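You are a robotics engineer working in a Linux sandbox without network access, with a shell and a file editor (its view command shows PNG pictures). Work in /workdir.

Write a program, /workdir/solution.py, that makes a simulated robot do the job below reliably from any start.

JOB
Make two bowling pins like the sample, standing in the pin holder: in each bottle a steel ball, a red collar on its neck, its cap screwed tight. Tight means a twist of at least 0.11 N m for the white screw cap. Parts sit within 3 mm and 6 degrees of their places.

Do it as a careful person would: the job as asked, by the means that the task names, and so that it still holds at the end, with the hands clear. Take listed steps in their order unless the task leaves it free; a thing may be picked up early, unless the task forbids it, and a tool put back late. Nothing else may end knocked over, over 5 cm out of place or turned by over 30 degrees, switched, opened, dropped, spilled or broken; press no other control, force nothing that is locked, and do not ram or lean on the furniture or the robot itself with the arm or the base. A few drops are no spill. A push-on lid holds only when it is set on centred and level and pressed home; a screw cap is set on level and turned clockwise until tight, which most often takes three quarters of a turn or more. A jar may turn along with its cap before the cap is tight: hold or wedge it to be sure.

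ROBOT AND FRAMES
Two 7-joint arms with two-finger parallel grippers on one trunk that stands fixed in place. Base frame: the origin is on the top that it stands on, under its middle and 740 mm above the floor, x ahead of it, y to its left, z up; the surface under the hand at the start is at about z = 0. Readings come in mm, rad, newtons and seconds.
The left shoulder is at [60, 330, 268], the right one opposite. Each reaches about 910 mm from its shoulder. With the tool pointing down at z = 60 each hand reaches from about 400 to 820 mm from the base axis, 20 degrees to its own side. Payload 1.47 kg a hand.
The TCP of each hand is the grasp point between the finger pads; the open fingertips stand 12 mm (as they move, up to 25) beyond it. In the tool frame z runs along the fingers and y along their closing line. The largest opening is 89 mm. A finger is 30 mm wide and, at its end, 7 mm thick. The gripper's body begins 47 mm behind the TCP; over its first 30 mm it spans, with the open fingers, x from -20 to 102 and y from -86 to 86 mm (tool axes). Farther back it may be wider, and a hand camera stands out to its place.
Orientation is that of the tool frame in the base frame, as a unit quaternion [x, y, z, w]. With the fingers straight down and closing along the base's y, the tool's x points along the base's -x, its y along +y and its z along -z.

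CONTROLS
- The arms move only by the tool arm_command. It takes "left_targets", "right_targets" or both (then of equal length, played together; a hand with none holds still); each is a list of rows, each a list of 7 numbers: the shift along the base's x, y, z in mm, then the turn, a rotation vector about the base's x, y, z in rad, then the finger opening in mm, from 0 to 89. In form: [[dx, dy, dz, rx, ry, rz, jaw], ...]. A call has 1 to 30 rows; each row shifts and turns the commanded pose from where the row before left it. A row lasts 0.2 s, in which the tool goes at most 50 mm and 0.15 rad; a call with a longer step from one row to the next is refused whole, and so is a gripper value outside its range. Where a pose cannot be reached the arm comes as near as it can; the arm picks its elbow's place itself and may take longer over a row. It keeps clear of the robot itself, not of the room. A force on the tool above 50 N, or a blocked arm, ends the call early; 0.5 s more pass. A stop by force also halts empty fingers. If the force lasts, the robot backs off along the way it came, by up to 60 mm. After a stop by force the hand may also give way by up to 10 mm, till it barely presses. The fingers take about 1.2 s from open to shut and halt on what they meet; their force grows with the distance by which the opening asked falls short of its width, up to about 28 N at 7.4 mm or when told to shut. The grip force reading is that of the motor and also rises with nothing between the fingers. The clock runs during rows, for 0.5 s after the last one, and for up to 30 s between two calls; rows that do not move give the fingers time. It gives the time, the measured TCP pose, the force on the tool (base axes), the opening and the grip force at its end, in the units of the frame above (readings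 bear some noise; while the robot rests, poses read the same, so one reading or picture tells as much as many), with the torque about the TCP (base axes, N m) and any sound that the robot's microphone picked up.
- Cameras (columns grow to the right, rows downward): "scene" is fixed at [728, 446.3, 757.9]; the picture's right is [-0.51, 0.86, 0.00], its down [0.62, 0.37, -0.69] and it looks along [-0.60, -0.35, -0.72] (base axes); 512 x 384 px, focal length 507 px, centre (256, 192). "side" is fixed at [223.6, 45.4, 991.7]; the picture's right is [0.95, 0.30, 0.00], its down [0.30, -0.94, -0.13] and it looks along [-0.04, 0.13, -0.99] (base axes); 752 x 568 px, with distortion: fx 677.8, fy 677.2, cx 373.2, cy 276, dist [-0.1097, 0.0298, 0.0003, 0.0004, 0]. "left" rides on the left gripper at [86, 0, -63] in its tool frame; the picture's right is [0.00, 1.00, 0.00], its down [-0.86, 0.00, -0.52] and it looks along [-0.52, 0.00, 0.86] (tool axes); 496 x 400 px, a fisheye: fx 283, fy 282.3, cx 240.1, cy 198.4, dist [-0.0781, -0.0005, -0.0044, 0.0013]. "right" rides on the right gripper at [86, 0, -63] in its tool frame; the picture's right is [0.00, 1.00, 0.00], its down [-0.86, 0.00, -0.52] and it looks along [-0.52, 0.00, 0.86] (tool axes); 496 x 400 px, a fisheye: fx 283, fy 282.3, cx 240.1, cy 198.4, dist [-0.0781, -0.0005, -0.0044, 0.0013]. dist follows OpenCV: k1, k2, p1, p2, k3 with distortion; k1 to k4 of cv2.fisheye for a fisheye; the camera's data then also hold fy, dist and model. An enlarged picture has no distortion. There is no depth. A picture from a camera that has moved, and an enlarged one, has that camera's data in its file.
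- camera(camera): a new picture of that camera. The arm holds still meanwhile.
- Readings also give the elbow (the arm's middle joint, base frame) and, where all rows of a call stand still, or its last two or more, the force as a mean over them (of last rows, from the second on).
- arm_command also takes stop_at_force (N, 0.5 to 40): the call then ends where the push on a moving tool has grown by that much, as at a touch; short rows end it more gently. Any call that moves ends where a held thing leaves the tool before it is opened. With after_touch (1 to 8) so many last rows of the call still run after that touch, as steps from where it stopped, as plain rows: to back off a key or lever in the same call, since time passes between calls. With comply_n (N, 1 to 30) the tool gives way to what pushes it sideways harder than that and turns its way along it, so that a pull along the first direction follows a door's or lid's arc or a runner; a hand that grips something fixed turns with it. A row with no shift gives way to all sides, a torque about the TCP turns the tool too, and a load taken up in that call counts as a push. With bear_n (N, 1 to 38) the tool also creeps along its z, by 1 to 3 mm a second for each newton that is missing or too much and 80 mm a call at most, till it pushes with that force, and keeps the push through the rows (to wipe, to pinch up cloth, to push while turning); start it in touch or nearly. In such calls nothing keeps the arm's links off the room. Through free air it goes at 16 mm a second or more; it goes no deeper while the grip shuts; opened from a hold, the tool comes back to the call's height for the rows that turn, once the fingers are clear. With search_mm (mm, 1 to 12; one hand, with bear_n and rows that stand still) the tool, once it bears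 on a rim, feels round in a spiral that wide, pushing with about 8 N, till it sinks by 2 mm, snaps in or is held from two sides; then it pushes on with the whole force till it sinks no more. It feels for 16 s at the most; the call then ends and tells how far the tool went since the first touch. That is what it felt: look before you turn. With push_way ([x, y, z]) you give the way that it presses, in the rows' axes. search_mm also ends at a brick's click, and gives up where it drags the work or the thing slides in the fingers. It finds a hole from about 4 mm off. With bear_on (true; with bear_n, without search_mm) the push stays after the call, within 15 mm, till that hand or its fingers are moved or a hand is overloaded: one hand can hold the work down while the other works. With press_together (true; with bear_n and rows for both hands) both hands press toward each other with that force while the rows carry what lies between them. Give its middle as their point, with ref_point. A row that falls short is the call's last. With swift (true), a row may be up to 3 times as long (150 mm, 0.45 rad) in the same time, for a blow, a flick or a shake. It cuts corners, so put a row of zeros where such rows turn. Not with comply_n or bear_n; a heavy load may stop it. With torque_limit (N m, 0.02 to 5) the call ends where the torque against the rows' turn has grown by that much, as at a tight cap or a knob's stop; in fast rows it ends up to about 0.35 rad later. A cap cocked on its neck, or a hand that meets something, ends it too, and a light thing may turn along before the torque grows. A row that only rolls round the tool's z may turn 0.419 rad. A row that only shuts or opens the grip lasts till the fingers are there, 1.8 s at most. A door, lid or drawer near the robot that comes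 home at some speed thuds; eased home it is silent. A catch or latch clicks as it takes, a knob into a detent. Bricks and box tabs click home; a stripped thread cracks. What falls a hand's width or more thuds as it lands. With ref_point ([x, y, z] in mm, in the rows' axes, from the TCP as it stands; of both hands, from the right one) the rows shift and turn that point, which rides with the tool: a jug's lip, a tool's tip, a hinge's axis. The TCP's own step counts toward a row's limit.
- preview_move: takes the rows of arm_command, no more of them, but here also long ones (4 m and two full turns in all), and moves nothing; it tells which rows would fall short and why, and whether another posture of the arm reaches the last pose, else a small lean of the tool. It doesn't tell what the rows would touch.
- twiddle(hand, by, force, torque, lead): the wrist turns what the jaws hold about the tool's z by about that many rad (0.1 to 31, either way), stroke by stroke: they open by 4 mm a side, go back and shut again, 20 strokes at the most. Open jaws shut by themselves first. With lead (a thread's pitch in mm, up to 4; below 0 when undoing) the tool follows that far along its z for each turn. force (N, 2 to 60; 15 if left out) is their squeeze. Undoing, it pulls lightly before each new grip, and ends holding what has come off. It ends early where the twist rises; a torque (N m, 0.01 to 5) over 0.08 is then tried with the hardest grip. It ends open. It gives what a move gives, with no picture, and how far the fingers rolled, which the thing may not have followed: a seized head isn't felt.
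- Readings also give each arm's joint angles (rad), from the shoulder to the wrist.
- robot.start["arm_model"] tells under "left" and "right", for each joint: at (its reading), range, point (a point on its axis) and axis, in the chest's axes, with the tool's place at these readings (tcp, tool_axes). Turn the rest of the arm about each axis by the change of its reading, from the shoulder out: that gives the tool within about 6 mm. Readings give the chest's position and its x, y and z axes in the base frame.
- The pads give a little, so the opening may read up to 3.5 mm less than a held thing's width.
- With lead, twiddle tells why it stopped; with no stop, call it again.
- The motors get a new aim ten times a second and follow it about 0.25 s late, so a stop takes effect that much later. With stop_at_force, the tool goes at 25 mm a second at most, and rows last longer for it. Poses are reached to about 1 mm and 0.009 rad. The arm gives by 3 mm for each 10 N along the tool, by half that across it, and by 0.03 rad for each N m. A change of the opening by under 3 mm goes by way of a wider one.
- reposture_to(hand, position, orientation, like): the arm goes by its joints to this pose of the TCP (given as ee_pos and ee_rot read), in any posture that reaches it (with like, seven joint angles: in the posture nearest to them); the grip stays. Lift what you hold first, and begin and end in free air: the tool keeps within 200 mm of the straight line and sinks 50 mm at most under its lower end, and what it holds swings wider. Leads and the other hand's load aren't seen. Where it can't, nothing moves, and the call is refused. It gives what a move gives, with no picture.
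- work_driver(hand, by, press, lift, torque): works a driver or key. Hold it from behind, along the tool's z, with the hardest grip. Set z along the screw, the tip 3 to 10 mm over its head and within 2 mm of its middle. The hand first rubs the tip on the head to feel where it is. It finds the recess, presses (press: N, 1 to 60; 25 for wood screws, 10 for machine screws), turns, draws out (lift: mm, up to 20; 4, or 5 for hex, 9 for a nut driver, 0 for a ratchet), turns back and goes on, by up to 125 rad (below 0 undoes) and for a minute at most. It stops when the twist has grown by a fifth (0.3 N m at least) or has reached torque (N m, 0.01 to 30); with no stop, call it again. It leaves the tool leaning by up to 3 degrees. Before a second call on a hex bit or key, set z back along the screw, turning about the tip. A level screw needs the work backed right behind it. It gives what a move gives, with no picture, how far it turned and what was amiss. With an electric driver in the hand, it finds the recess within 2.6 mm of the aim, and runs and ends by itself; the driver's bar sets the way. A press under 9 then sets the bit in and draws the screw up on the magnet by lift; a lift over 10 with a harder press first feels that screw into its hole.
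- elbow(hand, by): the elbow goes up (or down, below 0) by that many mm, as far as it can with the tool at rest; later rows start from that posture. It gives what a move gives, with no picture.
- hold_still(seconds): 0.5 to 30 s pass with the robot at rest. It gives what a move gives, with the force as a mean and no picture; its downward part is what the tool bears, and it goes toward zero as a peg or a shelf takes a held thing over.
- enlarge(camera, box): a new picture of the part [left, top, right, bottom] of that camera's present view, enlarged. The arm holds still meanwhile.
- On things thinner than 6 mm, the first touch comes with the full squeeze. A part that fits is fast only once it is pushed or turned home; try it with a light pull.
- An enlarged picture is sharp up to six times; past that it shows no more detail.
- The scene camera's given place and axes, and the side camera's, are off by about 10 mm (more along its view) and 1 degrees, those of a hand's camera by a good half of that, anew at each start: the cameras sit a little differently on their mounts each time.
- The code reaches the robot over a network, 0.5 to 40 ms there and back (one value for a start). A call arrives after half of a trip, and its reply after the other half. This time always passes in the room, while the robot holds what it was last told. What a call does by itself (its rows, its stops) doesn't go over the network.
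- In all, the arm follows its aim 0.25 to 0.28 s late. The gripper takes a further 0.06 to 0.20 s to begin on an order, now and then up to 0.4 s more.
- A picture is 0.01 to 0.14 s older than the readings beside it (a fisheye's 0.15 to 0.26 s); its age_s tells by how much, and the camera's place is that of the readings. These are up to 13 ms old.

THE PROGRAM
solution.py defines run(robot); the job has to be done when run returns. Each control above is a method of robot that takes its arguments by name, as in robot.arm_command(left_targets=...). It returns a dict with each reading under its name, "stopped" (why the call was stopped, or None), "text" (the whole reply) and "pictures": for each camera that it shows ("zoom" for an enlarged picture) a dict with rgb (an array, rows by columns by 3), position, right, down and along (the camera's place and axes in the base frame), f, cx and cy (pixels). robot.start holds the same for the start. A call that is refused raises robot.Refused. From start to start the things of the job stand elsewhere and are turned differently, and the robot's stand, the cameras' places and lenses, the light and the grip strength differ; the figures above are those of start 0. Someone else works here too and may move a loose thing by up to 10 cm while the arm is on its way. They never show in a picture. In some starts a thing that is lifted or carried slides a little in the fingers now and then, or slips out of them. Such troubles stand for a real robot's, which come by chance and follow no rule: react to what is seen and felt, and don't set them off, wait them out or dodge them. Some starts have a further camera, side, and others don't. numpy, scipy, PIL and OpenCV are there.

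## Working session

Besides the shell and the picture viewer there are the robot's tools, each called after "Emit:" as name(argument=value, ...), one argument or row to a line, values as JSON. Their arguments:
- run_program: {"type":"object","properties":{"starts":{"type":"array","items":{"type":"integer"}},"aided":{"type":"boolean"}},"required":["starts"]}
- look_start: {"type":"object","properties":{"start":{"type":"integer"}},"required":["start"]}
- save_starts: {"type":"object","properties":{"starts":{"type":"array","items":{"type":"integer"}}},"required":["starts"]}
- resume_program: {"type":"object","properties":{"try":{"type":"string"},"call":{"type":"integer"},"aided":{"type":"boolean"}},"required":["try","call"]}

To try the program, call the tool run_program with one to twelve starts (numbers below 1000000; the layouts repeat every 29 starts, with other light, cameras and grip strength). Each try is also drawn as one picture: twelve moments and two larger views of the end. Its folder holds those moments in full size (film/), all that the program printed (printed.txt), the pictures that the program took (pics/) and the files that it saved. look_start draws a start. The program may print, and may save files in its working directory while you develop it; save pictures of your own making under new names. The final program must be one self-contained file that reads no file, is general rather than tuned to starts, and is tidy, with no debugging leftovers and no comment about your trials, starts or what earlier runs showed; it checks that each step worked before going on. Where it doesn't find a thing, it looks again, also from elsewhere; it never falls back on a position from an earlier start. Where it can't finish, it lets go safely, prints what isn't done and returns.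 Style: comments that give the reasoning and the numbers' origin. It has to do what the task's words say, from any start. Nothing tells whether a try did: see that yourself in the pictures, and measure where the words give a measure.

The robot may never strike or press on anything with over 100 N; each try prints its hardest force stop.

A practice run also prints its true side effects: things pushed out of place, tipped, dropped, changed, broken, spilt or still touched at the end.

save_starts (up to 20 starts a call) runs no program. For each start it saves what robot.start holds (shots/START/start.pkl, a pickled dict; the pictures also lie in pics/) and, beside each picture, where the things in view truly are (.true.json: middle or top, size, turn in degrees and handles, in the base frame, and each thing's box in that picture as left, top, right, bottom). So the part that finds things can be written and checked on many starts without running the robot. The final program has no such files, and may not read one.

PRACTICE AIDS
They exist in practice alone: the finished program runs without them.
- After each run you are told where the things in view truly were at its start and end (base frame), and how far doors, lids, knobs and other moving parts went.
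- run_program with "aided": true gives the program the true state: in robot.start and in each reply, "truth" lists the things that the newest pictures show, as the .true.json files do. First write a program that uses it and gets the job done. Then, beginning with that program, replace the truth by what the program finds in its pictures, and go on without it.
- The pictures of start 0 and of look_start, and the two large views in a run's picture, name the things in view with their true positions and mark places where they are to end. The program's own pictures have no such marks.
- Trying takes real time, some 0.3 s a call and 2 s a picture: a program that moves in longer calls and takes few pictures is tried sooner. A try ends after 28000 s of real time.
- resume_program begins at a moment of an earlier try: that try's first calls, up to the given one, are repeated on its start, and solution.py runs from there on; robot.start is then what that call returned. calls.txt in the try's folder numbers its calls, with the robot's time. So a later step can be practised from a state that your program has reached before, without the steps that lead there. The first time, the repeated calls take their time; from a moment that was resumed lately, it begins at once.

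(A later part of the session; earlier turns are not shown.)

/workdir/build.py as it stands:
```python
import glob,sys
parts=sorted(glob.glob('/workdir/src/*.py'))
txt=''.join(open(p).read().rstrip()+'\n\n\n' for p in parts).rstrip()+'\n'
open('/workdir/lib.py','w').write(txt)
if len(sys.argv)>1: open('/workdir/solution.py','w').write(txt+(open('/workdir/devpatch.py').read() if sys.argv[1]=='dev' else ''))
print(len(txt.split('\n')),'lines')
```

Emit:
run_program(
  starts=[244,245,246,247,248,249,250,251,252,253,254,255],
)

```text
start 244: the program ran to its end; ended at 553 s after 338 calls; force stops 0; side effects: none; picture: runs/054_start244/film.png
truly, at the start (base frame, mm): empty white bottle middle [117.0, 112.0, 56.0], turned -165.0 degrees; steel ball middle [225.0, 475.0, 14.0], turned 85.0 degrees; red collar middle [31.0, 464.0, 5.0], turned -146.0 degrees; empty white bottle middle [84.0, 216.0, 56.0], turned -154.0 degrees; steel ball middle [258.0, 584.0, 8.0], turned 2.0 degrees; red collar middle [113.0, 407.0, 5.0], turned -95.0 degrees; white screw cap middle [379.0, 388.0, 10.0], turned 10.0 degrees; white screw cap middle [326.0, 239.0, 16.0], turned 13.0 degrees; folded t-shirt middle [39.0, 700.0, 31.0], turned 91.0 degrees; folded t-shirt middle [39.0, 708.0, 10.0], turned 89.0 degrees; red t-shirt middle [298.0, 730.0, 22.0]; green long-sleeved shirt middle [269.0, -101.0, 26.0]; pin work board middle [260.0, 310.0, 73.0], turned 90.0 degrees
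truly, at the end (base frame, mm): empty white bottle middle [219.0, 267.0, 68.0], turned 171.0 degrees; steel ball middle [219.0, 267.0, 24.0], turned 143.0 degrees; red collar middle [222.0, 353.0, 101.0], turned -178.0 degrees; empty white bottle middle [221.0, 353.0, 68.0], turned -164.0 degrees; steel ball middle [221.0, 353.0, 24.0], turned 20.0 degrees; red collar middle [219.0, 267.0, 101.0], turned -116.0 degrees; white screw cap middle [221.0, 353.0, 118.0], turned 177.0 degrees; white screw cap middle [219.0, 267.0, 118.0], turned -146.0 degrees; red t-shirt middle [298.0, 730.0, 22.0]; green long-sleeved shirt middle [269.0, -101.0, 26.0]
Both pins are made.

start 245: the program ran to its end; ended at 521 s after 338 calls; force stops 0; side effects: none; picture: runs/054_start245/film.png
truly, at the start (base frame, mm): empty white bottle middle [125.0, 244.0, 56.0], turned -2.0 degrees; steel ball middle [180.0, 396.0, 14.0], turned -6.0 degrees; red collar middle [325.0, 261.0, 11.0], turned -86.0 degrees; empty white bottle middle [405.0, 236.0, 56.0], turned -67.0 degrees; steel ball middle [265.0, 391.0, 14.0], turned 143.0 degrees; red collar middle [300.0, 492.0, 5.0], turned 9.0 degrees; white screw cap middle [307.0, -15.0, 16.0], turned 66.0 degrees; white screw cap middle [108.0, 56.0, 10.0], turned -124.0 degrees; folded t-shirt middle [39.0, 600.0, 31.0], turned 91.0 degrees; folded t-shirt middle [39.0, 608.0, 10.0], turned 89.0 degrees; red t-shirt middle [298.0, 630.0, 22.0]; pin work board middle [260.0, 210.0, 73.0], turned 90.0 degrees; green long-sleeved shirt middle [269.0, -201.0, 26.0]; pin holder middle [220.0, 210.0, 15.0], turned 90.0 degrees
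truly, at the end (base frame, mm): empty white bottle middle [222.0, 255.0, 68.0], turned 70.0 degrees; steel ball middle [222.0, 255.0, 24.0], turned -62.0 degrees; red collar middle [222.0, 167.0, 101.0], turned -75.0 degrees; empty white bottle middle [222.0, 168.0, 68.0], turned -82.0 degrees; steel ball middle [222.0, 168.0, 24.0], turned 130.0 degrees; red collar middle [222.0, 255.0, 101.0], turned -63.0 degrees; white screw cap middle [222.0, 168.0, 118.0], turned -83.0 degrees; white screw cap middle [222.0, 255.0, 118.0], turned 50.0 degrees; red t-shirt middle [298.0, 630.0, 22.0]; green long-sleeved shirt middle [269.0, -201.0, 26.0]
Both pins are made.

start 246: the program ran to its end; ended at 506 s after 325 calls; force stops 0; side effects: none; picture: runs/054_start246/film.png
truly, at the start (base frame, mm): empty white bottle middle [374.0, 332.0, 62.0], turned -148.0 degrees; steel ball middle [159.0, 452.0, 8.0], turned -56.0 degrees; red collar middle [275.0, 536.0, 5.0], turned -40.0 degrees; empty white bottle middle [135.0, 155.0, 56.0], turned -85.0 degrees; steel ball middle [165.0, 497.0, 8.0], turned -79.0 degrees; red collar middle [449.0, 358.0, 5.0], turned -78.0 degrees; white screw cap middle [400.0, 187.0, 16.0], turned -103.0 degrees; white screw cap middle [399.0, 249.0, 16.0], turned -141.0 degrees; folded t-shirt middle [89.0, 650.0, 31.0], turned 91.0 degrees; folded t-shirt middle [89.0, 658.0, 10.0], turned 89.0 degrees; green long-sleeved shirt middle [319.0, -151.0, 26.0]; pin work board middle [310.0, 260.0, 73.0], turned 90.0 degrees; red t-shirt middle [348.0, 680.0, 22.0]; pin holder middle [270.0, 260.0, 15.0], turned 90.0 degrees
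truly, at the end (base frame, mm): empty white bottle middle [270.0, 305.0, 68.0], turned -172.0 degrees; steel ball middle [270.0, 219.0, 24.0], turned -12.0 degrees; red collar middle [271.0, 305.0, 101.0], turned -176.0 degrees; empty white bottle middle [270.0, 219.0, 68.0], turned -94.0 degrees; steel ball middle [270.0, 305.0, 24.0], turned -155.0 degrees; red collar middle [270.0, 218.0, 101.0], turned -103.0 degrees; white screw cap middle [270.0, 219.0, 118.0], turned 93.0 degrees; white screw cap middle [270.0, 305.0, 118.0], turned 104.0 degrees; red t-shirt middle [348.0, 680.0, 22.0]; green long-sleeved shirt middle [319.0, -151.0, 26.0]; folded t-shirt middle [89.0, 650.0, 31.0], turned 91.0 degrees; folded t-shirt middle [89.0, 658.0, 10.0], turned 89.0 degrees
Both pins are made.

start 247: the program ran to its end; ended at 520 s after 331 calls; force stops 0; side effects: none; picture: runs/054_start247/film.png
truly, at the start (base frame, mm): empty white bottle middle [106.0, 67.0, 56.0], turned 92.0 degrees; steel ball middle [389.0, 32.0, 8.0], turned 152.0 degrees; red collar middle [30.0, 232.0, 5.0], turned 56.0 degrees; empty white bottle middle [103.0, 137.0, 56.0], turned -86.0 degrees; steel ball middle [299.0, 120.0, 14.0], turned -171.0 degrees; red collar middle [234.0, 285.0, 11.0], turned 110.0 degrees; white screw cap middle [350.0, 119.0, 16.0], turned -129.0 degrees; white screw cap middle [320.0, -84.0, 16.0], turned -123.0 degrees; pin work board middle [260.0, 110.0, 73.0], turned 90.0 degrees; red t-shirt middle [298.0, 530.0, 22.0]; pin holder middle [220.0, 110.0, 15.0], turned 90.0 degrees; green long-sleeved shirt middle [269.0, -301.0, 26.0]
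truly, at the end (base frame, mm): empty white bottle middle [223.0, 66.0, 68.0], turned 116.0 degrees; steel ball middle [223.0, 66.0, 24.0], turned 163.0 degrees; red collar middle [223.0, 65.0, 101.0], turned -4.0 degrees; empty white bottle middle [223.0, 152.0, 68.0], turned -109.0 degrees; steel ball middle [223.0, 152.0, 24.0], turned -164.0 degrees; red collar middle [224.0, 151.0, 101.0], turned 112.0 degrees; white screw cap middle [223.0, 152.0, 118.0], turned 90.0 degrees; white screw cap middle [223.0, 66.0, 118.0], turned 93.0 degrees; red t-shirt middle [298.0, 530.0, 22.0]; green long-sleeved shirt middle [269.0, -301.0, 26.0]
Both pins are made.

start 248: the program ran to its end; ended at 518 s after 330 calls; force stops 0; side effects: none; picture: runs/054_start248/film.png
truly, at the start (base frame, mm): empty white bottle middle [404.0, 86.0, 62.0], turned 154.0 degrees; steel ball middle [408.0, 297.0, 14.0], turned -27.0 degrees; red collar middle [377.0, 206.0, 11.0], turned 5.0 degrees; empty white bottle middle [466.0, 263.0, 56.0], turned 118.0 degrees; steel ball middle [455.0, 149.0, 8.0], turned -122.0 degrees; red collar middle [204.0, 331.0, 10.0], turned -82.0 degrees; white screw cap middle [408.0, 382.0, 16.0], turned 48.0 degrees; white screw cap middle [303.0, 68.0, 16.0], turned -28.0 degrees; pin work board middle [310.0, 210.0, 73.0], turned 90.0 degrees; pin holder middle [270.0, 210.0, 15.0], turned 90.0 degrees; red t-shirt middle [348.0, 630.0, 22.0]; green long-sleeved shirt middle [319.0, -201.0, 26.0]; folded t-shirt middle [89.0, 600.0, 31.0], turned 91.0 degrees; folded t-shirt middle [90.0, 608.0, 10.0], turned 89.0 degrees
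truly, at the end (base frame, mm): empty white bottle middle [271.0, 170.0, 68.0], turned 167.0 degrees; steel ball middle [267.0, 257.0, 24.0], turned -74.0 degrees; red collar middle [272.0, 170.0, 101.0], turned -15.0 degrees; empty white bottle middle [267.0, 257.0, 68.0], turned 116.0 degrees; steel ball middle [271.0, 170.0, 24.0], turned -122.0 degrees; red collar middle [267.0, 258.0, 101.0], turned -79.0 degrees; white screw cap middle [267.0, 257.0, 118.0], turned -180.0 degrees; white screw cap middle [271.0, 170.0, 118.0], turned 172.0 degrees; red t-shirt middle [348.0, 630.0, 22.0]; green long-sleeved shirt middle [319.0, -201.0, 26.0]; folded t-shirt middle [89.0, 600.0, 31.0], turned 91.0 degrees; folded t-shirt middle [90.0, 608.0, 10.0], turned 89.0 degrees
Both pins are made.

start 249: the program ran to its end; ended at 498 s after 323 calls; force stops 0; side effects: none; picture: runs/054_start249/film.png
truly, at the start (base frame, mm): empty white bottle middle [324.0, 66.0, 62.0], turned 96.0 degrees; steel ball middle [266.0, -24.0, 14.0], turned 33.0 degrees; red collar middle [80.0, 196.0, 5.0], turned 126.0 degrees; empty white bottle middle [90.0, 14.0, 56.0], turned -37.0 degrees; steel ball middle [411.0, 69.0, 8.0], turned -140.0 degrees; red collar middle [208.0, 399.0, 11.0], turned 166.0 degrees; white screw cap middle [405.0, 117.0, 10.0], turned -138.0 degrees; white screw cap middle [344.0, 370.0, 16.0], turned 54.0 degrees; red t-shirt middle [298.0, 580.0, 22.0]; pin work board middle [260.0, 160.0, 73.0], turned 90.0 degrees; green long-sleeved shirt middle [269.0, -251.0, 26.0]; pin holder middle [220.0, 160.0, 15.0], turned 90.0 degrees
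truly, at the end (base frame, mm): empty white bottle middle [221.0, 207.0, 68.0], turned 124.0 degrees; steel ball middle [220.0, 121.0, 24.0], turned 39.0 degrees; red collar middle [219.0, 120.0, 101.0], turned 149.0 degrees; empty white bottle middle [220.0, 121.0, 68.0], turned -68.0 degrees; steel ball middle [221.0, 207.0, 24.0], turned -97.0 degrees; red collar middle [221.0, 206.0, 101.0], turned -112.0 degrees; white screw cap middle [220.0, 121.0, 118.0], turned 79.0 degrees; white screw cap middle [221.0, 207.0, 118.0], turned 169.0 degrees; red t-shirt middle [298.0, 580.0, 22.0]; green long-sleeved shirt middle [269.0, -251.0, 26.0]
Both pins are made.

start 250: the program ran to its end; ended at 513 s after 330 calls; force stops 0; side effects: none; picture: runs/054_start250/film.png
truly, at the start (base frame, mm): empty white bottle middle [354.0, -48.0, 62.0], turned -18.0 degrees; steel ball middle [408.0, 234.0, 14.0], turned 167.0 degrees; red collar middle [156.0, 265.0, 5.0], turned 79.0 degrees; empty white bottle middle [376.0, 337.0, 62.0], turned 131.0 degrees; steel ball middle [175.0, 78.0, 8.0], turned -137.0 degrees; red collar middle [465.0, 246.0, 5.0], turned 52.0 degrees; white screw cap middle [449.0, 102.0, 10.0], turned -90.0 degrees; white screw cap middle [220.0, 279.0, 16.0], turned 1.0 degrees; pin work board middle [310.0, 160.0, 73.0], turned 90.0 degrees; red t-shirt middle [348.0, 580.0, 22.0]; folded t-shirt middle [89.0, 550.0, 31.0], turned 91.0 degrees; pin holder middle [270.0, 160.0, 15.0], turned 90.0 degrees; folded t-shirt middle [90.0, 558.0, 10.0], turned 89.0 degrees; green long-sleeved shirt middle [319.0, -251.0, 26.0]
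truly, at the end (base frame, mm): empty white bottle middle [272.0, 120.0, 68.0], turned -8.0 degrees; steel ball middle [272.0, 206.0, 24.0], turned 102.0 degrees; red collar middle [272.0, 206.0, 101.0], turned 78.0 degrees; empty white bottle middle [272.0, 206.0, 68.0], turned 131.0 degrees; steel ball middle [272.0, 120.0, 24.0], turned -107.0 degrees; red collar middle [272.0, 120.0, 101.0], turned -3.0 degrees; white screw cap middle [272.0, 120.0, 118.0], turned 95.0 degrees; white screw cap middle [272.0, 206.0, 118.0], turned -171.0 degrees; red t-shirt middle [348.0, 580.0, 22.0]; green long-sleeved shirt middle [319.0, -251.0, 26.0]; folded t-shirt middle [89.0, 550.0, 31.0], turned 91.0 degrees; folded t-shirt middle [90.0, 558.0, 10.0], turned 89.0 degrees
Both pins are made.

start 251: the program ran to its end; ended at 516 s after 341 calls; force stops 0; side effects: none; picture: runs/054_start251/film.png
truly, at the start (base frame, mm): empty white bottle middle [341.0, 136.0, 62.0], turned 26.0 degrees; steel ball middle [132.0, 44.0, 8.0], turned 49.0 degrees; red collar middle [110.0, 234.0, 5.0], turned -30.0 degrees; empty white bottle middle [392.0, 254.0, 56.0], turned -177.0 degrees; steel ball middle [381.0, 73.0, 8.0], turned -82.0 degrees; red collar middle [372.0, 375.0, 9.0], turned 160.0 degrees; white screw cap middle [352.0, 309.0, 16.0], turned 164.0 degrees; white screw cap middle [286.0, 270.0, 16.0], turned -91.0 degrees; red t-shirt middle [298.0, 630.0, 22.0]; pin work board middle [260.0, 210.0, 73.0], turned 90.0 degrees; pin holder middle [220.0, 210.0, 15.0], turned 90.0 degrees; green long-sleeved shirt middle [269.0, -201.0, 26.0]
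truly, at the end (base frame, mm): empty white bottle middle [223.0, 169.0, 68.0], turned 25.0 degrees; steel ball middle [223.0, 169.0, 24.0], turned 34.0 degrees; red collar middle [223.0, 169.0, 101.0], turned -8.0 degrees; empty white bottle middle [222.0, 255.0, 68.0], turned -147.0 degrees; steel ball middle [222.0, 255.0, 24.0], turned -157.0 degrees; red collar middle [223.0, 255.0, 101.0], turned -156.0 degrees; white screw cap middle [222.0, 255.0, 118.0], turned 75.0 degrees; white screw cap middle [223.0, 169.0, 118.0], turned 112.0 degrees; red t-shirt middle [298.0, 630.0, 22.0]; green long-sleeved shirt middle [269.0, -201.0, 26.0]
Both pins are made.

start 252: the program ran to its end; ended at 506 s after 323 calls; force stops 0; side effects: none; picture: runs/054_start252/film.png
truly, at the start (base frame, mm): empty white bottle middle [428.0, 40.0, 19.0], turned -77.0 degrees; steel ball middle [84.0, 135.0, 8.0], turned -62.0 degrees; red collar middle [294.0, 336.0, 11.0], turned 37.0 degrees; empty white bottle middle [415.0, -88.0, 56.0], turned -164.0 degrees; steel ball middle [148.0, -6.0, 8.0], turned -75.0 degrees; red collar middle [57.0, 134.0, 5.0], turned 159.0 degrees; white screw cap middle [140.0, 187.0, 10.0], turned -33.0 degrees; white screw cap middle [402.0, 82.0, 10.0], turned -37.0 degrees; red t-shirt middle [298.0, 530.0, 22.0]; pin work board middle [260.0, 110.0, 73.0], turned 90.0 degrees; pin holder middle [220.0, 110.0, 15.0], turned 90.0 degrees
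truly, at the end (base frame, mm): empty white bottle middle [221.0, 153.0, 68.0], turned 35.0 degrees; steel ball middle [221.0, 153.0, 24.0], turned -158.0 degrees; red collar middle [220.0, 154.0, 101.0], turned 68.0 degrees; empty white bottle middle [222.0, 67.0, 68.0], turned -166.0 degrees; steel ball middle [222.0, 67.0, 24.0], turned -24.0 degrees; red collar middle [221.0, 67.0, 101.0], turned 161.0 degrees; white screw cap middle [221.0, 153.0, 118.0], turned 126.0 degrees; white screw cap middle [222.0, 67.0, 118.0], turned 152.0 degrees; red t-shirt middle [298.0, 530.0, 22.0]; green long-sleeved shirt middle [269.0, -301.0, 26.0]
Both pins are made.

start 253: the program ran to its end; ended at 528 s after 336 calls; force stops 0; side effects: none; picture: runs/054_start253/film.png
truly, at the start (base frame, mm): empty white bottle middle [486.0, 23.0, 19.0], turned 93.0 degrees; steel ball middle [179.0, 169.0, 8.0], turned -160.0 degrees; red collar middle [169.0, 301.0, 5.0], turned 8.0 degrees; empty white bottle middle [369.0, 187.0, 62.0], turned -90.0 degrees; steel ball middle [319.0, 408.0, 14.0], turned 31.0 degrees; red collar middle [201.0, 389.0, 9.0], turned 72.0 degrees; white screw cap middle [435.0, 151.0, 10.0], turned -154.0 degrees; white screw cap middle [370.0, 386.0, 16.0], turned -154.0 degrees; red t-shirt middle [348.0, 580.0, 22.0]; pin work board middle [310.0, 160.0, 73.0], turned 90.0 degrees; pin holder middle [270.0, 160.0, 15.0], turned 90.0 degrees; folded t-shirt middle [89.0, 550.0, 31.0], turned 91.0 degrees; folded t-shirt middle [89.0, 558.0, 10.0], turned 89.0 degrees; green long-sleeved shirt middle [319.0, -251.0, 26.0]
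truly, at the end (base frame, mm): empty white bottle middle [271.0, 119.0, 68.0], turned -120.0 degrees; steel ball middle [271.0, 119.0, 24.0], turned -140.0 degrees; red collar middle [271.0, 120.0, 101.0], turned 49.0 degrees; empty white bottle middle [269.0, 205.0, 68.0], turned -60.0 degrees; steel ball middle [269.0, 205.0, 24.0], turned -20.0 degrees; red collar middle [268.0, 205.0, 101.0], turned 90.0 degrees; white screw cap middle [271.0, 119.0, 118.0], turned 34.0 degrees; white screw cap middle [269.0, 205.0, 118.0], turned -9.0 degrees; red t-shirt middle [348.0, 580.0, 22.0]; green long-sleeved shirt middle [319.0, -251.0, 26.0]; folded t-shirt middle [89.0, 550.0, 31.0], turned 91.0 degrees; folded t-shirt middle [89.0, 558.0, 10.0], turned 89.0 degrees
Both pins are made.

start 254: the program ran to its end; ended at 524 s after 332 calls; force stops 0; side effects: none; picture: runs/054_start254/film.png
truly, at the start (base frame, mm): empty white bottle middle [386.0, 346.0, 62.0], turned -84.0 degrees; steel ball middle [171.0, 502.0, 8.0], turned -103.0 degrees; red collar middle [423.0, 478.0, 9.0], turned -69.0 degrees; empty white bottle middle [395.0, 72.0, 62.0], turned -1.0 degrees; steel ball middle [186.0, 434.0, 8.0], turned -55.0 degrees; red collar middle [270.0, 535.0, 5.0], turned -128.0 degrees; white screw cap middle [470.0, 278.0, 10.0], turned -157.0 degrees; white screw cap middle [464.0, 150.0, 10.0], turned -62.0 degrees; folded t-shirt middle [89.0, 650.0, 31.0], turned 91.0 degrees; folded t-shirt middle [90.0, 658.0, 10.0], turned 89.0 degrees; green long-sleeved shirt middle [319.0, -151.0, 26.0]; red t-shirt middle [348.0, 680.0, 22.0]; pin work board middle [310.0, 260.0, 73.0], turned 90.0 degrees
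truly, at the end (base frame, mm): empty white bottle middle [267.0, 305.0, 68.0], turned -106.0 degrees; steel ball middle [267.0, 305.0, 24.0], turned 13.0 degrees; red collar middle [269.0, 219.0, 101.0], turned 143.0 degrees; empty white bottle middle [269.0, 219.0, 68.0], turned 49.0 degrees; steel ball middle [269.0, 219.0, 24.0], turned -82.0 degrees; red collar middle [267.0, 305.0, 101.0], turned 146.0 degrees; white screw cap middle [267.0, 305.0, 118.0], turned -2.0 degrees; white screw cap middle [269.0, 219.0, 118.0], turned 177.0 degrees; red t-shirt middle [348.0, 680.0, 22.0]; green long-sleeved shirt middle [319.0, -151.0, 26.0]; folded t-shirt middle [89.0, 650.0, 31.0], turned 91.0 degrees; folded t-shirt middle [90.0, 658.0, 10.0], turned 89.0 degrees
Both pins are made.

start 255: the program ran to its end; ended at 501 s after 322 calls; force stops 0; side effects: none; picture: runs/054_start255/film.png
truly, at the start (base frame, mm): empty white bottle middle [382.0, -32.0, 62.0], turned 67.0 degrees; steel ball middle [370.0, 328.0, 14.0], turned -141.0 degrees; red collar middle [159.0, 136.0, 5.0], turned 41.0 degrees; empty white bottle middle [136.0, 232.0, 56.0], turned -105.0 degrees; steel ball middle [377.0, 164.0, 14.0], turned -9.0 degrees; red collar middle [464.0, 231.0, 5.0], turned -60.0 degrees; white screw cap middle [352.0, 415.0, 14.0], turned -115.0 degrees; white screw cap middle [464.0, 57.0, 10.0], turned 109.0 degrees; pin work board middle [310.0, 160.0, 73.0], turned 90.0 degrees; pin holder middle [270.0, 160.0, 15.0], turned 90.0 degrees; red t-shirt middle [348.0, 580.0, 22.0]; green long-sleeved shirt middle [319.0, -251.0, 26.0]; folded t-shirt middle [89.0, 550.0, 31.0], turned 91.0 degrees; folded t-shirt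 middle [89.0, 558.0, 10.0], turned 89.0 degrees
truly, at the end (base frame, mm): empty white bottle middle [269.0, 116.0, 68.0], turned 80.0 degrees; steel ball middle [268.0, 202.0, 24.0], turned 175.0 degrees; red collar middle [268.0, 116.0, 101.0], turned 40.0 degrees; empty white bottle middle [268.0, 202.0, 68.0], turned -97.0 degrees; steel ball middle [269.0, 116.0, 24.0], turned -130.0 degrees; red collar middle [269.0, 202.0, 101.0], turned -32.0 degrees; white screw cap middle [268.0, 202.0, 118.0], turned 158.0 degrees; white screw cap middle [269.0, 116.0, 118.0], turned -63.0 degrees; red t-shirt middle [348.0, 580.0, 22.0]; green long-sleeved shirt middle [319.0, -251.0, 26.0]; folded t-shirt middle [89.0, 550.0, 31.0], turned 91.0 degrees; folded t-shirt middle [89.0, 558.0, 10.0], turned 89.0 degrees
Both pins are made.
```

Emit:
run_program(
  starts=[256,257,258,259,260,2912,2928,2911,2903,2910,2902,2915],
)

```text
start 256: the program ran to its end; ended at 510 s after 325 calls; force stops 0; side effects: none; picture: runs/055_start256/film.png
truly, at the start (base frame, mm): empty white bottle middle [402.0, 82.0, 56.0], turned 87.0 degrees; steel ball middle [383.0, 199.0, 8.0], turned -100.0 degrees; red collar middle [202.0, 313.0, 11.0], turned 125.0 degrees; empty white bottle middle [287.0, -117.0, 62.0], turned -44.0 degrees; steel ball middle [312.0, 236.0, 26.0], turned -56.0 degrees; red collar middle [359.0, 308.0, 11.0], turned 144.0 degrees; white screw cap middle [97.0, 207.0, 10.0], turned 149.0 degrees; white screw cap middle [148.0, 9.0, 13.0], turned 17.0 degrees; red t-shirt middle [298.0, 530.0, 22.0]; pin work board middle [260.0, 110.0, 73.0], turned 90.0 degrees; pin holder middle [220.0, 110.0, 15.0], turned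 90.0 degrees; folded t-shirt middle [39.0, 500.0, 31.0], turned 91.0 degrees
truly, at the end (base frame, mm): empty white bottle middle [221.0, 152.0, 68.0], turned 64.0 degrees; steel ball middle [218.0, 65.0, 24.0], turned -139.0 degrees; red collar middle [221.0, 151.0, 101.0], turned -152.0 degrees; empty white bottle middle [218.0, 65.0, 68.0], turned -37.0 degrees; steel ball middle [221.0, 152.0, 24.0], turned 8.0 degrees; red collar middle [219.0, 64.0, 101.0], turned 143.0 degrees; white screw cap middle [221.0, 152.0, 118.0], turned -11.0 degrees; white screw cap middle [218.0, 65.0, 118.0], turned 142.0 degrees; red t-shirt middle [298.0, 530.0, 22.0]; green long-sleeved shirt middle [269.0, -301.0, 26.0]
Both pins are made.

start 257: the program ran to its end; ended at 508 s after 336 calls; force stops 0; side effects: none; picture: runs/055_start257/film.png
truly, at the start (base frame, mm): empty white bottle middle [399.0, -32.0, 56.0], turned -49.0 degrees; steel ball middle [377.0, 277.0, 8.0], turned -126.0 degrees; red collar middle [113.0, 230.0, 5.0], turned 71.0 degrees; empty white bottle middle [136.0, -44.0, 56.0], turned 14.0 degrees; steel ball middle [395.0, 76.0, 8.0], turned -104.0 degrees; red collar middle [344.0, 99.0, 11.0], turned -97.0 degrees; white screw cap middle [256.0, 278.0, 16.0], turned -14.0 degrees; white screw cap middle [149.0, 85.0, 13.0], turned 60.0 degrees; red t-shirt middle [298.0, 530.0, 22.0]; pin work board middle [260.0, 110.0, 73.0], turned 90.0 degrees; pin holder middle [220.0, 110.0, 15.0], turned 90.0 degrees; folded t-shirt middle [39.0, 500.0, 31.0], turned 91.0 degrees
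truly, at the end (base frame, mm): empty white bottle middle [219.0, 151.0, 68.0], turned -38.0 degrees; steel ball middle [219.0, 151.0, 24.0], turned -168.0 degrees; red collar middle [218.0, 150.0, 101.0], turned 85.0 degrees; empty white bottle middle [218.0, 66.0, 68.0], turned 50.0 degrees; steel ball middle [218.0, 66.0, 24.0], turned -103.0 degrees; red collar middle [217.0, 66.0, 101.0], turned -127.0 degrees; white screw cap middle [219.0, 151.0, 118.0], turned 147.0 degrees; white screw cap middle [218.0, 66.0, 118.0], turned -171.0 degrees; red t-shirt middle [298.0, 530.0, 22.0]; green long-sleeved shirt middle [269.0, -301.0, 26.0]
Both pins are made.

start 258: the program ran to its end; ended at 517 s after 336 calls; force stops 0; side effects: none; picture: runs/055_start258/film.png
truly, at the start (base frame, mm): empty white bottle middle [382.0, -12.0, 62.0], turned 33.0 degrees; steel ball middle [190.0, 297.0, 8.0], turned -114.0 degrees; red collar middle [341.0, 434.0, 5.0], turned -99.0 degrees; empty white bottle middle [403.0, 147.0, 62.0], turned -171.0 degrees; steel ball middle [352.0, 123.0, 14.0], turned 129.0 degrees; red collar middle [143.0, 182.0, 5.0], turned -105.0 degrees; white screw cap middle [154.0, 71.0, 10.0], turned 70.0 degrees; white screw cap middle [408.0, 368.0, 16.0], turned -18.0 degrees; red t-shirt middle [348.0, 580.0, 22.0]; pin work board middle [310.0, 160.0, 73.0], turned 90.0 degrees; pin holder middle [270.0, 160.0, 15.0], turned 90.0 degrees; folded t-shirt middle [89.0, 550.0, 31.0], turned 91.0 degrees; green long-sleeved shirt middle [319.0, -251.0, 26.0]; folded t-shirt middle [89.0, 558.0, 10.0], turned 89.0 degrees
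truly, at the end (base frame, mm): empty white bottle middle [269.0, 117.0, 68.0], turned 47.0 degrees; steel ball middle [267.0, 203.0, 24.0], turned -96.0 degrees; red collar middle [267.0, 204.0, 101.0], turned -142.0 degrees; empty white bottle middle [267.0, 203.0, 68.0], turned -168.0 degrees; steel ball middle [269.0, 117.0, 24.0], turned 122.0 degrees; red collar middle [268.0, 117.0, 101.0], turned -104.0 degrees; white screw cap middle [269.0, 117.0, 118.0], turned -100.0 degrees; white screw cap middle [267.0, 203.0, 118.0], turned 144.0 degrees; red t-shirt middle [348.0, 580.0, 22.0]; green long-sleeved shirt middle [319.0, -251.0, 26.0]; folded t-shirt middle [89.0, 550.0, 31.0], turned 91.0 degrees; folded t-shirt middle [89.0, 558.0, 10.0], turned 89.0 degrees
Both pins are made.

start 259: the program ran to its end; ended at 496 s after 319 calls; force stops 0; side effects: none; picture: runs/055_start259/film.png
truly, at the start (base frame, mm): empty white bottle middle [278.0, 125.0, 62.0], turned 102.0 degrees; steel ball middle [196.0, 228.0, 8.0], turned 166.0 degrees; red collar middle [452.0, 206.0, 5.0], turned -2.0 degrees; empty white bottle middle [355.0, 57.0, 62.0], turned -177.0 degrees; steel ball middle [335.0, 341.0, 14.0], turned -79.0 degrees; red collar middle [459.0, 328.0, 5.0], turned -35.0 degrees; white screw cap middle [420.0, 102.0, 13.0], turned -26.0 degrees; white screw cap middle [97.0, 429.0, 10.0], turned 94.0 degrees; red t-shirt middle [348.0, 680.0, 22.0]; green long-sleeved shirt middle [319.0, -151.0, 26.0]; pin work board middle [310.0, 260.0, 73.0], turned 90.0 degrees; pin holder middle [270.0, 260.0, 15.0], turned 90.0 degrees; folded t-shirt middle [89.0, 650.0, 31.0], turned 91.0 degrees; folded t-shirt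 middle [90.0, 658.0, 10.0], turned 89.0 degrees
truly, at the end (base frame, mm): empty white bottle middle [269.0, 301.0, 68.0], turned 114.0 degrees; steel ball middle [270.0, 216.0, 24.0], turned -169.0 degrees; red collar middle [269.0, 216.0, 101.0], turned 27.0 degrees; empty white bottle middle [270.0, 216.0, 68.0], turned -165.0 degrees; steel ball middle [269.0, 301.0, 24.0], turned -52.0 degrees; red collar middle [270.0, 301.0, 101.0], turned -72.0 degrees; white screw cap middle [270.0, 216.0, 118.0], turned -170.0 degrees; white screw cap middle [269.0, 301.0, 118.0], turned -151.0 degrees; red t-shirt middle [348.0, 680.0, 22.0]; green long-sleeved shirt middle [319.0, -151.0, 26.0]; folded t-shirt middle [89.0, 650.0, 31.0], turned 91.0 degrees; folded t-shirt middle [90.0, 658.0, 10.0], turned 89.0 degrees
Both pins are made.

start 260: the program ran to its end; ended at 566 s after 335 calls; force stops 0; side effects: none; picture: runs/055_start260/film.png
truly, at the start (base frame, mm): empty white bottle middle [381.0, 169.0, 56.0], turned -90.0 degrees; steel ball middle [388.0, 404.0, 8.0], turned -44.0 degrees; red collar middle [358.0, 485.0, 11.0], turned 124.0 degrees; empty white bottle middle [250.0, 103.0, 62.0], turned 63.0 degrees; steel ball middle [113.0, 192.0, 8.0], turned -90.0 degrees; red collar middle [314.0, 332.0, 11.0], turned 34.0 degrees; white screw cap middle [398.0, 579.0, 10.0], turned -77.0 degrees; white screw cap middle [74.0, 452.0, 10.0], turned 146.0 degrees; red t-shirt middle [298.0, 730.0, 22.0]; pin holder middle [220.0, 310.0, 15.0], turned 90.0 degrees; green long-sleeved shirt middle [269.0, -101.0, 26.0]; pin work board middle [260.0, 310.0, 73.0], turned 90.0 degrees
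truly, at the end (base frame, mm): empty white bottle middle [218.0, 353.0, 68.0], turned -40.0 degrees; steel ball middle [218.0, 353.0, 24.0], turned -137.0 degrees; red collar middle [218.0, 352.0, 101.0], turned 54.0 degrees; empty white bottle middle [220.0, 267.0, 68.0], turned 63.0 degrees; steel ball middle [220.0, 267.0, 24.0], turned -86.0 degrees; red collar middle [221.0, 266.0, 101.0], turned 59.0 degrees; white screw cap middle [218.0, 353.0, 118.0], turned 101.0 degrees; white screw cap middle [220.0, 267.0, 118.0], turned -175.0 degrees; red t-shirt middle [298.0, 730.0, 22.0]; green long-sleeved shirt middle [269.0, -101.0, 26.0]
Both pins are made.

start 2912: the program ran to its end; ended at 528 s after 322 calls; force stops 0; side effects: none; picture: runs/055_start2912/film.png
truly, at the start (base frame, mm): empty white bottle middle [117.0, 111.0, 56.0], turned -165.0 degrees; steel ball middle [225.0, 475.0, 14.0], turned 85.0 degrees; red collar middle [31.0, 464.0, 5.0], turned -146.0 degrees; empty white bottle middle [84.0, 216.0, 56.0], turned -154.0 degrees; steel ball middle [258.0, 584.0, 8.0], turned 2.0 degrees; red collar middle [113.0, 407.0, 5.0], turned -95.0 degrees; white screw cap middle [379.0, 388.0, 10.0], turned 10.0 degrees; white screw cap middle [326.0, 239.0, 16.0], turned 13.0 degrees; folded t-shirt middle [39.0, 700.0, 31.0], turned 91.0 degrees; folded t-shirt middle [40.0, 708.0, 10.0], turned 89.0 degrees; red t-shirt middle [298.0, 730.0, 22.0]; green long-sleeved shirt middle [269.0, -101.0, 26.0]
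truly, at the end (base frame, mm): empty white bottle middle [223.0, 269.0, 68.0], turned 172.0 degrees; steel ball middle [223.0, 269.0, 24.0], turned -157.0 degrees; red collar middle [223.0, 357.0, 101.0], turned 166.0 degrees; empty white bottle middle [223.0, 356.0, 68.0], turned -162.0 degrees; steel ball middle [223.0, 356.0, 24.0], turned -79.0 degrees; red collar middle [223.0, 270.0, 101.0], turned -117.0 degrees; white screw cap middle [223.0, 356.0, 118.0], turned 148.0 degrees; white screw cap middle [223.0, 269.0, 118.0], turned -59.0 degrees; red t-shirt middle [298.0, 730.0, 22.0]; green long-sleeved shirt middle [269.0, -101.0, 26.0]
Both pins are made.

start 2928: the program ran to its end; ended at 555 s after 342 calls; force stops 0; side effects: none; picture: runs/055_start2928/film.png
truly, at the start (base frame, mm): empty white bottle middle [381.0, 169.0, 56.0], turned -90.0 degrees; steel ball middle [388.0, 404.0, 8.0], turned -44.0 degrees; red collar middle [358.0, 485.0, 11.0], turned 124.0 degrees; empty white bottle middle [250.0, 103.0, 62.0], turned 63.0 degrees; steel ball middle [113.0, 192.0, 8.0], turned -90.0 degrees; red collar middle [314.0, 332.0, 11.0], turned 34.0 degrees; white screw cap middle [398.0, 579.0, 10.0], turned -77.0 degrees; white screw cap middle [74.0, 452.0, 10.0], turned 146.0 degrees; pin holder middle [220.0, 310.0, 15.0], turned 90.0 degrees; pin work board middle [260.0, 310.0, 73.0], turned 90.0 degrees; green long-sleeved shirt middle [269.0, -101.0, 26.0]; red t-shirt middle [298.0, 730.0, 22.0]
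truly, at the end (base frame, mm): empty white bottle middle [219.0, 351.0, 68.0], turned -132.0 degrees; steel ball middle [219.0, 351.0, 24.0], turned -100.0 degrees; red collar middle [219.0, 351.0, 101.0], turned -175.0 degrees; empty white bottle middle [220.0, 265.0, 68.0], turned 64.0 degrees; steel ball middle [220.0, 265.0, 24.0], turned -75.0 degrees; red collar middle [221.0, 264.0, 101.0], turned 28.0 degrees; white screw cap middle [219.0, 351.0, 118.0], turned -30.0 degrees; white screw cap middle [220.0, 265.0, 118.0], turned -161.0 degrees; red t-shirt middle [298.0, 730.0, 22.0]; green long-sleeved shirt middle [269.0, -101.0, 26.0]
Both pins are made.

start 2911: the program ran to its end; ended at 524 s after 324 calls; force stops 0; side effects: none; picture: runs/055_start2911/film.png
truly, at the start (base frame, mm): empty white bottle middle [297.0, 453.0, 62.0], turned -17.0 degrees; steel ball middle [152.0, 372.0, 8.0], turned 150.0 degrees; red collar middle [343.0, 231.0, 11.0], turned 118.0 degrees; empty white bottle middle [407.0, 147.0, 56.0], turned -24.0 degrees; steel ball middle [112.0, 215.0, 8.0], turned -26.0 degrees; red collar middle [386.0, 412.0, 5.0], turned 20.0 degrees; white screw cap middle [372.0, 56.0, 13.0], turned -56.0 degrees; white screw cap middle [420.0, 319.0, 10.0], turned -43.0 degrees; green long-sleeved shirt middle [269.0, -151.0, 26.0]; pin work board middle [260.0, 260.0, 73.0], turned 90.0 degrees; red t-shirt middle [298.0, 680.0, 22.0]; pin holder middle [220.0, 260.0, 15.0], turned 90.0 degrees
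truly, at the end (base frame, mm): empty white bottle middle [203.0, 359.0, 39.0], turned 56.0 degrees; steel ball middle [204.0, 361.0, 31.0], turned 48.0 degrees; red collar middle [218.0, 219.0, 101.0], turned 93.0 degrees; empty white bottle middle [218.0, 219.0, 68.0], turned 22.0 degrees; steel ball middle [218.0, 219.0, 24.0], turned -121.0 degrees; red collar middle [386.0, 412.0, 5.0], turned 20.0 degrees; white screw cap middle [218.0, 219.0, 118.0], turned 161.0 degrees; white screw cap middle [420.0, 319.0, 10.0], turned -43.0 degrees; red t-shirt middle [298.0, 680.0, 22.0]; green long-sleeved shirt middle [269.0, -151.0, 26.0]
Setback: the ball slipped out of the left hand
Setback: no bottle was found
Setback: the bottle is no longer where it was seen
Setback: the bottle is no longer where it was seen
Not done for one pin: put the bottle in, put the ball in, put the collar in, put the cap in, tighten the cap

start 2903: the program ran to its end; ended at 491 s after 318 calls; force stops 0; side effects: none; picture: runs/055_start2903/film.png
truly, at the start (base frame, mm): empty white bottle middle [403.0, 145.0, 56.0], turned -33.0 degrees; steel ball middle [275.0, 322.0, 24.0], turned 157.0 degrees; red collar middle [265.0, 310.0, 11.0], turned 90.0 degrees; empty white bottle middle [416.0, 240.0, 56.0], turned -29.0 degrees; steel ball middle [319.0, 102.0, 14.0], turned 108.0 degrees; red collar middle [363.0, 328.0, 10.0], turned 77.0 degrees; white screw cap middle [325.0, 10.0, 16.0], turned -15.0 degrees; white screw cap middle [96.0, 141.0, 10.0], turned 164.0 degrees; red t-shirt middle [298.0, 530.0, 22.0]; pin work board middle [260.0, 110.0, 73.0], turned 90.0 degrees; pin holder middle [220.0, 110.0, 15.0], turned 90.0 degrees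; green long-sleeved shirt middle [269.0, -301.0, 26.0]; folded t-shirt middle [39.0, 500.0, 31.0], turned 91.0 degrees
truly, at the end (base frame, mm): empty white bottle middle [218.0, 70.0, 68.0], turned -51.0 degrees; steel ball middle [217.0, 156.0, 24.0], turned -159.0 degrees; red collar middle [218.0, 69.0, 101.0], turned 90.0 degrees; empty white bottle middle [217.0, 156.0, 68.0], turned -49.0 degrees; steel ball middle [218.0, 70.0, 24.0], turned 94.0 degrees; red collar middle [217.0, 156.0, 101.0], turned 95.0 degrees; white screw cap middle [218.0, 70.0, 118.0], turned 172.0 degrees; white screw cap middle [218.0, 156.0, 118.0], turned -37.0 degrees; red t-shirt middle [298.0, 530.0, 22.0]; green long-sleeved shirt middle [269.0, -301.0, 26.0]
Both pins are made.

start 2910: the program ran to its end; ended at 575 s after 365 calls; force stops 0; side effects: pin weight1 on the floor; picture: runs/055_start2910/film.png
truly, at the start (base frame, mm): empty white bottle middle [363.0, 123.0, 62.0], turned -108.0 degrees; steel ball middle [287.0, 403.0, 14.0], turned -167.0 degrees; red collar middle [466.0, 296.0, 5.0], turned -169.0 degrees; empty white bottle middle [431.0, 53.0, 56.0], turned 81.0 degrees; steel ball middle [349.0, 284.0, 26.0], turned -65.0 degrees; red collar middle [139.0, 135.0, 5.0], turned -175.0 degrees; white screw cap middle [229.0, 371.0, 16.0], turned 18.0 degrees; white screw cap middle [414.0, 192.0, 15.0], turned 70.0 degrees; red t-shirt middle [348.0, 580.0, 22.0]; pin work board middle [310.0, 160.0, 73.0], turned 90.0 degrees; pin holder middle [270.0, 160.0, 15.0], turned 90.0 degrees; green long-sleeved shirt middle [319.0, -251.0, 26.0]; folded t-shirt middle [89.0, 550.0, 31.0], turned 91.0 degrees; folded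 t-shirt middle [89.0, 558.0, 10.0], turned 89.0 degrees
truly, at the end (base frame, mm): empty white bottle middle [270.0, 203.0, 68.0], turned -111.0 degrees; steel ball middle [675.0, 357.0, -732.0], turned 27.0 degrees; red collar middle [482.0, 320.0, 5.0], turned -177.0 degrees; empty white bottle middle [274.0, 118.0, 68.0], turned 60.0 degrees; steel ball middle [274.0, 118.0, 24.0], turned -110.0 degrees; red collar middle [275.0, 117.0, 101.0], turned -167.0 degrees; white screw cap middle [229.0, 371.0, 16.0], turned 18.0 degrees; white screw cap middle [274.0, 118.0, 118.0], turned -107.0 degrees; red t-shirt middle [348.0, 580.0, 22.0]; green long-sleeved shirt middle [319.0, -251.0, 26.0]; folded t-shirt middle [89.0, 550.0, 31.0], turned 91.0 degrees; folded t-shirt middle [89.0, 558.0, 10.0], turned 89.0 degrees
Setback: the bottle is no longer where it was seen
Setback: no ball was found
Setback: no ball was found
Setback: no ball was found
Setback: no ball was found
Not done for one pin: put the ball in, put the collar in, put the cap in, tighten the cap

start 2902: the program ran to its end; ended at 522 s after 337 calls; force stops 0; side effects: none; picture: runs/055_start2902/film.png
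truly, at the start (base frame, mm): empty white bottle middle [454.0, 65.0, 56.0], turned -126.0 degrees; steel ball middle [340.0, 349.0, 14.0], turned 63.0 degrees; red collar middle [454.0, 195.0, 5.0], turned 43.0 degrees; empty white bottle middle [479.0, 144.0, 19.0], turned 88.0 degrees; steel ball middle [271.0, 504.0, 8.0], turned -69.0 degrees; red collar middle [453.0, 315.0, 5.0], turned 167.0 degrees; white screw cap middle [168.0, -16.0, 10.0], turned 125.0 degrees; white screw cap middle [313.0, -28.0, 16.0], turned -54.0 degrees; folded t-shirt middle [89.0, 550.0, 31.0], turned 91.0 degrees; red t-shirt middle [348.0, 580.0, 22.0]; pin work board middle [310.0, 160.0, 73.0], turned 90.0 degrees; folded t-shirt middle [90.0, 558.0, 10.0], turned 89.0 degrees; pin holder middle [270.0, 160.0, 15.0], turned 90.0 degrees; green long-sleeved shirt middle [319.0, -251.0, 26.0]
truly, at the end (base frame, mm): empty white bottle middle [274.0, 115.0, 68.0], turned -81.0 degrees; steel ball middle [274.0, 115.0, 24.0], turned -18.0 degrees; red collar middle [275.0, 115.0, 101.0], turned 34.0 degrees; empty white bottle middle [273.0, 201.0, 68.0], turned -53.0 degrees; steel ball middle [273.0, 201.0, 24.0], turned 99.0 degrees; red collar middle [273.0, 201.0, 101.0], turned 132.0 degrees; white screw cap middle [273.0, 201.0, 118.0], turned -35.0 degrees; white screw cap middle [274.0, 115.0, 118.0], turned 163.0 degrees; red t-shirt middle [348.0, 580.0, 22.0]; green long-sleeved shirt middle [319.0, -251.0, 26.0]; folded t-shirt middle [89.0, 550.0, 31.0], turned 91.0 degrees; folded t-shirt middle [90.0, 558.0, 10.0], turned 89.0 degrees
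Both pins are made.

start 2915: the program ran to its end; ended at 503 s after 317 calls; force stops 0; side effects: none; picture: runs/055_start2915/film.png
truly, at the start (base frame, mm): empty white bottle middle [106.0, 67.0, 56.0], turned 92.0 degrees; steel ball middle [389.0, 32.0, 8.0], turned 152.0 degrees; red collar middle [30.0, 232.0, 5.0], turned 56.0 degrees; empty white bottle middle [103.0, 137.0, 56.0], turned -86.0 degrees; steel ball middle [299.0, 120.0, 14.0], turned -171.0 degrees; red collar middle [234.0, 285.0, 11.0], turned 110.0 degrees; white screw cap middle [350.0, 119.0, 16.0], turned -129.0 degrees; white screw cap middle [320.0, -84.0, 16.0], turned -123.0 degrees; pin work board middle [260.0, 110.0, 73.0], turned 90.0 degrees; pin holder middle [220.0, 110.0, 15.0], turned 90.0 degrees; red t-shirt middle [298.0, 530.0, 22.0]; folded t-shirt middle [39.0, 500.0, 31.0], turned 91.0 degrees
truly, at the end (base frame, mm): empty white bottle middle [221.0, 67.0, 68.0], turned 116.0 degrees; steel ball middle [221.0, 67.0, 24.0], turned 158.0 degrees; red collar middle [222.0, 66.0, 101.0], turned -5.0 degrees; empty white bottle middle [221.0, 153.0, 68.0], turned -80.0 degrees; steel ball middle [221.0, 153.0, 24.0], turned -180.0 degrees; red collar middle [221.0, 153.0, 101.0], turned 110.0 degrees; white screw cap middle [221.0, 153.0, 118.0], turned 91.0 degrees; white screw cap middle [221.0, 67.0, 118.0], turned 94.0 degrees; red t-shirt middle [298.0, 530.0, 22.0]; green long-sleeved shirt middle [269.0, -301.0, 26.0]
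Both pins are made.
```

```bash
cd /workdir; python3 build.py dev
```

```text
1873 lines
```

Emit:
run_program(
  starts=[2910,2911],
  aided=true,
)

```text
start 2910: the program ran to its end; ended at 512 s after 327 calls; force stops 0; side effects: none; picture: runs/056_start2910/film.png
truly, at the start (base frame, mm): empty white bottle middle [363.0, 123.0, 62.0], turned -108.0 degrees; steel ball middle [287.0, 403.0, 14.0], turned -167.0 degrees; red collar middle [466.0, 296.0, 5.0], turned -169.0 degrees; empty white bottle middle [431.0, 53.0, 56.0], turned 81.0 degrees; steel ball middle [349.0, 284.0, 26.0], turned -65.0 degrees; red collar middle [139.0, 135.0, 5.0], turned -175.0 degrees; white screw cap middle [229.0, 371.0, 16.0], turned 18.0 degrees; white screw cap middle [414.0, 192.0, 15.0], turned 70.0 degrees; red t-shirt middle [348.0, 580.0, 22.0]; pin work board middle [310.0, 160.0, 73.0], turned 90.0 degrees; pin holder middle [270.0, 160.0, 15.0], turned 90.0 degrees; green long-sleeved shirt middle [319.0, -251.0, 26.0]; folded t-shirt middle [89.0, 550.0, 31.0], turned 91.0 degrees; folded t-shirt middle [89.0, 558.0, 10.0], turned 89.0 degrees
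truly, at the end (base frame, mm): empty white bottle middle [271.0, 206.0, 68.0], turned -79.0 degrees; steel ball middle [271.0, 206.0, 24.0], turned 156.0 degrees; red collar middle [271.0, 206.0, 101.0], turned 167.0 degrees; empty white bottle middle [272.0, 119.0, 68.0], turned 62.0 degrees; steel ball middle [272.0, 119.0, 24.0], turned 132.0 degrees; red collar middle [271.0, 120.0, 101.0], turned -164.0 degrees; white screw cap middle [271.0, 206.0, 118.0], turned 175.0 degrees; white screw cap middle [272.0, 119.0, 118.0], turned -5.0 degrees; red t-shirt middle [348.0, 580.0, 22.0]; green long-sleeved shirt middle [319.0, -251.0, 26.0]; folded t-shirt middle [89.0, 550.0, 31.0], turned 91.0 degrees; folded t-shirt middle [89.0, 558.0, 10.0], turned 89.0 degrees
Both pins are made.

start 2911: the program ran to its end; ended at 521 s after 318 calls; force stops 0; side effects: none; picture: runs/056_start2911/film.png
truly, at the start (base frame, mm): empty white bottle middle [297.0, 453.0, 62.0], turned -17.0 degrees; steel ball middle [152.0, 372.0, 8.0], turned 150.0 degrees; red collar middle [343.0, 231.0, 11.0], turned 118.0 degrees; empty white bottle middle [407.0, 147.0, 56.0], turned -24.0 degrees; steel ball middle [112.0, 215.0, 8.0], turned -26.0 degrees; red collar middle [386.0, 412.0, 5.0], turned 20.0 degrees; white screw cap middle [372.0, 56.0, 13.0], turned -56.0 degrees; white screw cap middle [420.0, 319.0, 10.0], turned -43.0 degrees; green long-sleeved shirt middle [269.0, -151.0, 26.0]; pin work board middle [260.0, 260.0, 73.0], turned 90.0 degrees; red t-shirt middle [298.0, 680.0, 22.0]; pin holder middle [220.0, 260.0, 15.0], turned 90.0 degrees
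truly, at the end (base frame, mm): empty white bottle middle [194.0, 344.0, 43.0], turned -167.0 degrees; steel ball middle [199.0, 310.0, 35.0], turned -17.0 degrees; red collar middle [219.0, 218.0, 101.0], turned 110.0 degrees; empty white bottle middle [220.0, 218.0, 68.0], turned 22.0 degrees; steel ball middle [220.0, 218.0, 24.0], turned -56.0 degrees; red collar middle [386.0, 412.0, 5.0], turned 20.0 degrees; white screw cap middle [220.0, 218.0, 118.0], turned 157.0 degrees; white screw cap middle [420.0, 319.0, 10.0], turned -43.0 degrees; red t-shirt middle [298.0, 680.0, 22.0]; green long-sleeved shirt middle [269.0, -151.0, 26.0]
Setback: the ball slipped out of the left hand
Setback: the bottle is no longer where it was seen
Setback: the bottle is no longer where it was seen
Setback: the bottle is no longer where it was seen
Not done for one pin: put the ball in, put the collar in, put the cap in, tighten the cap
```

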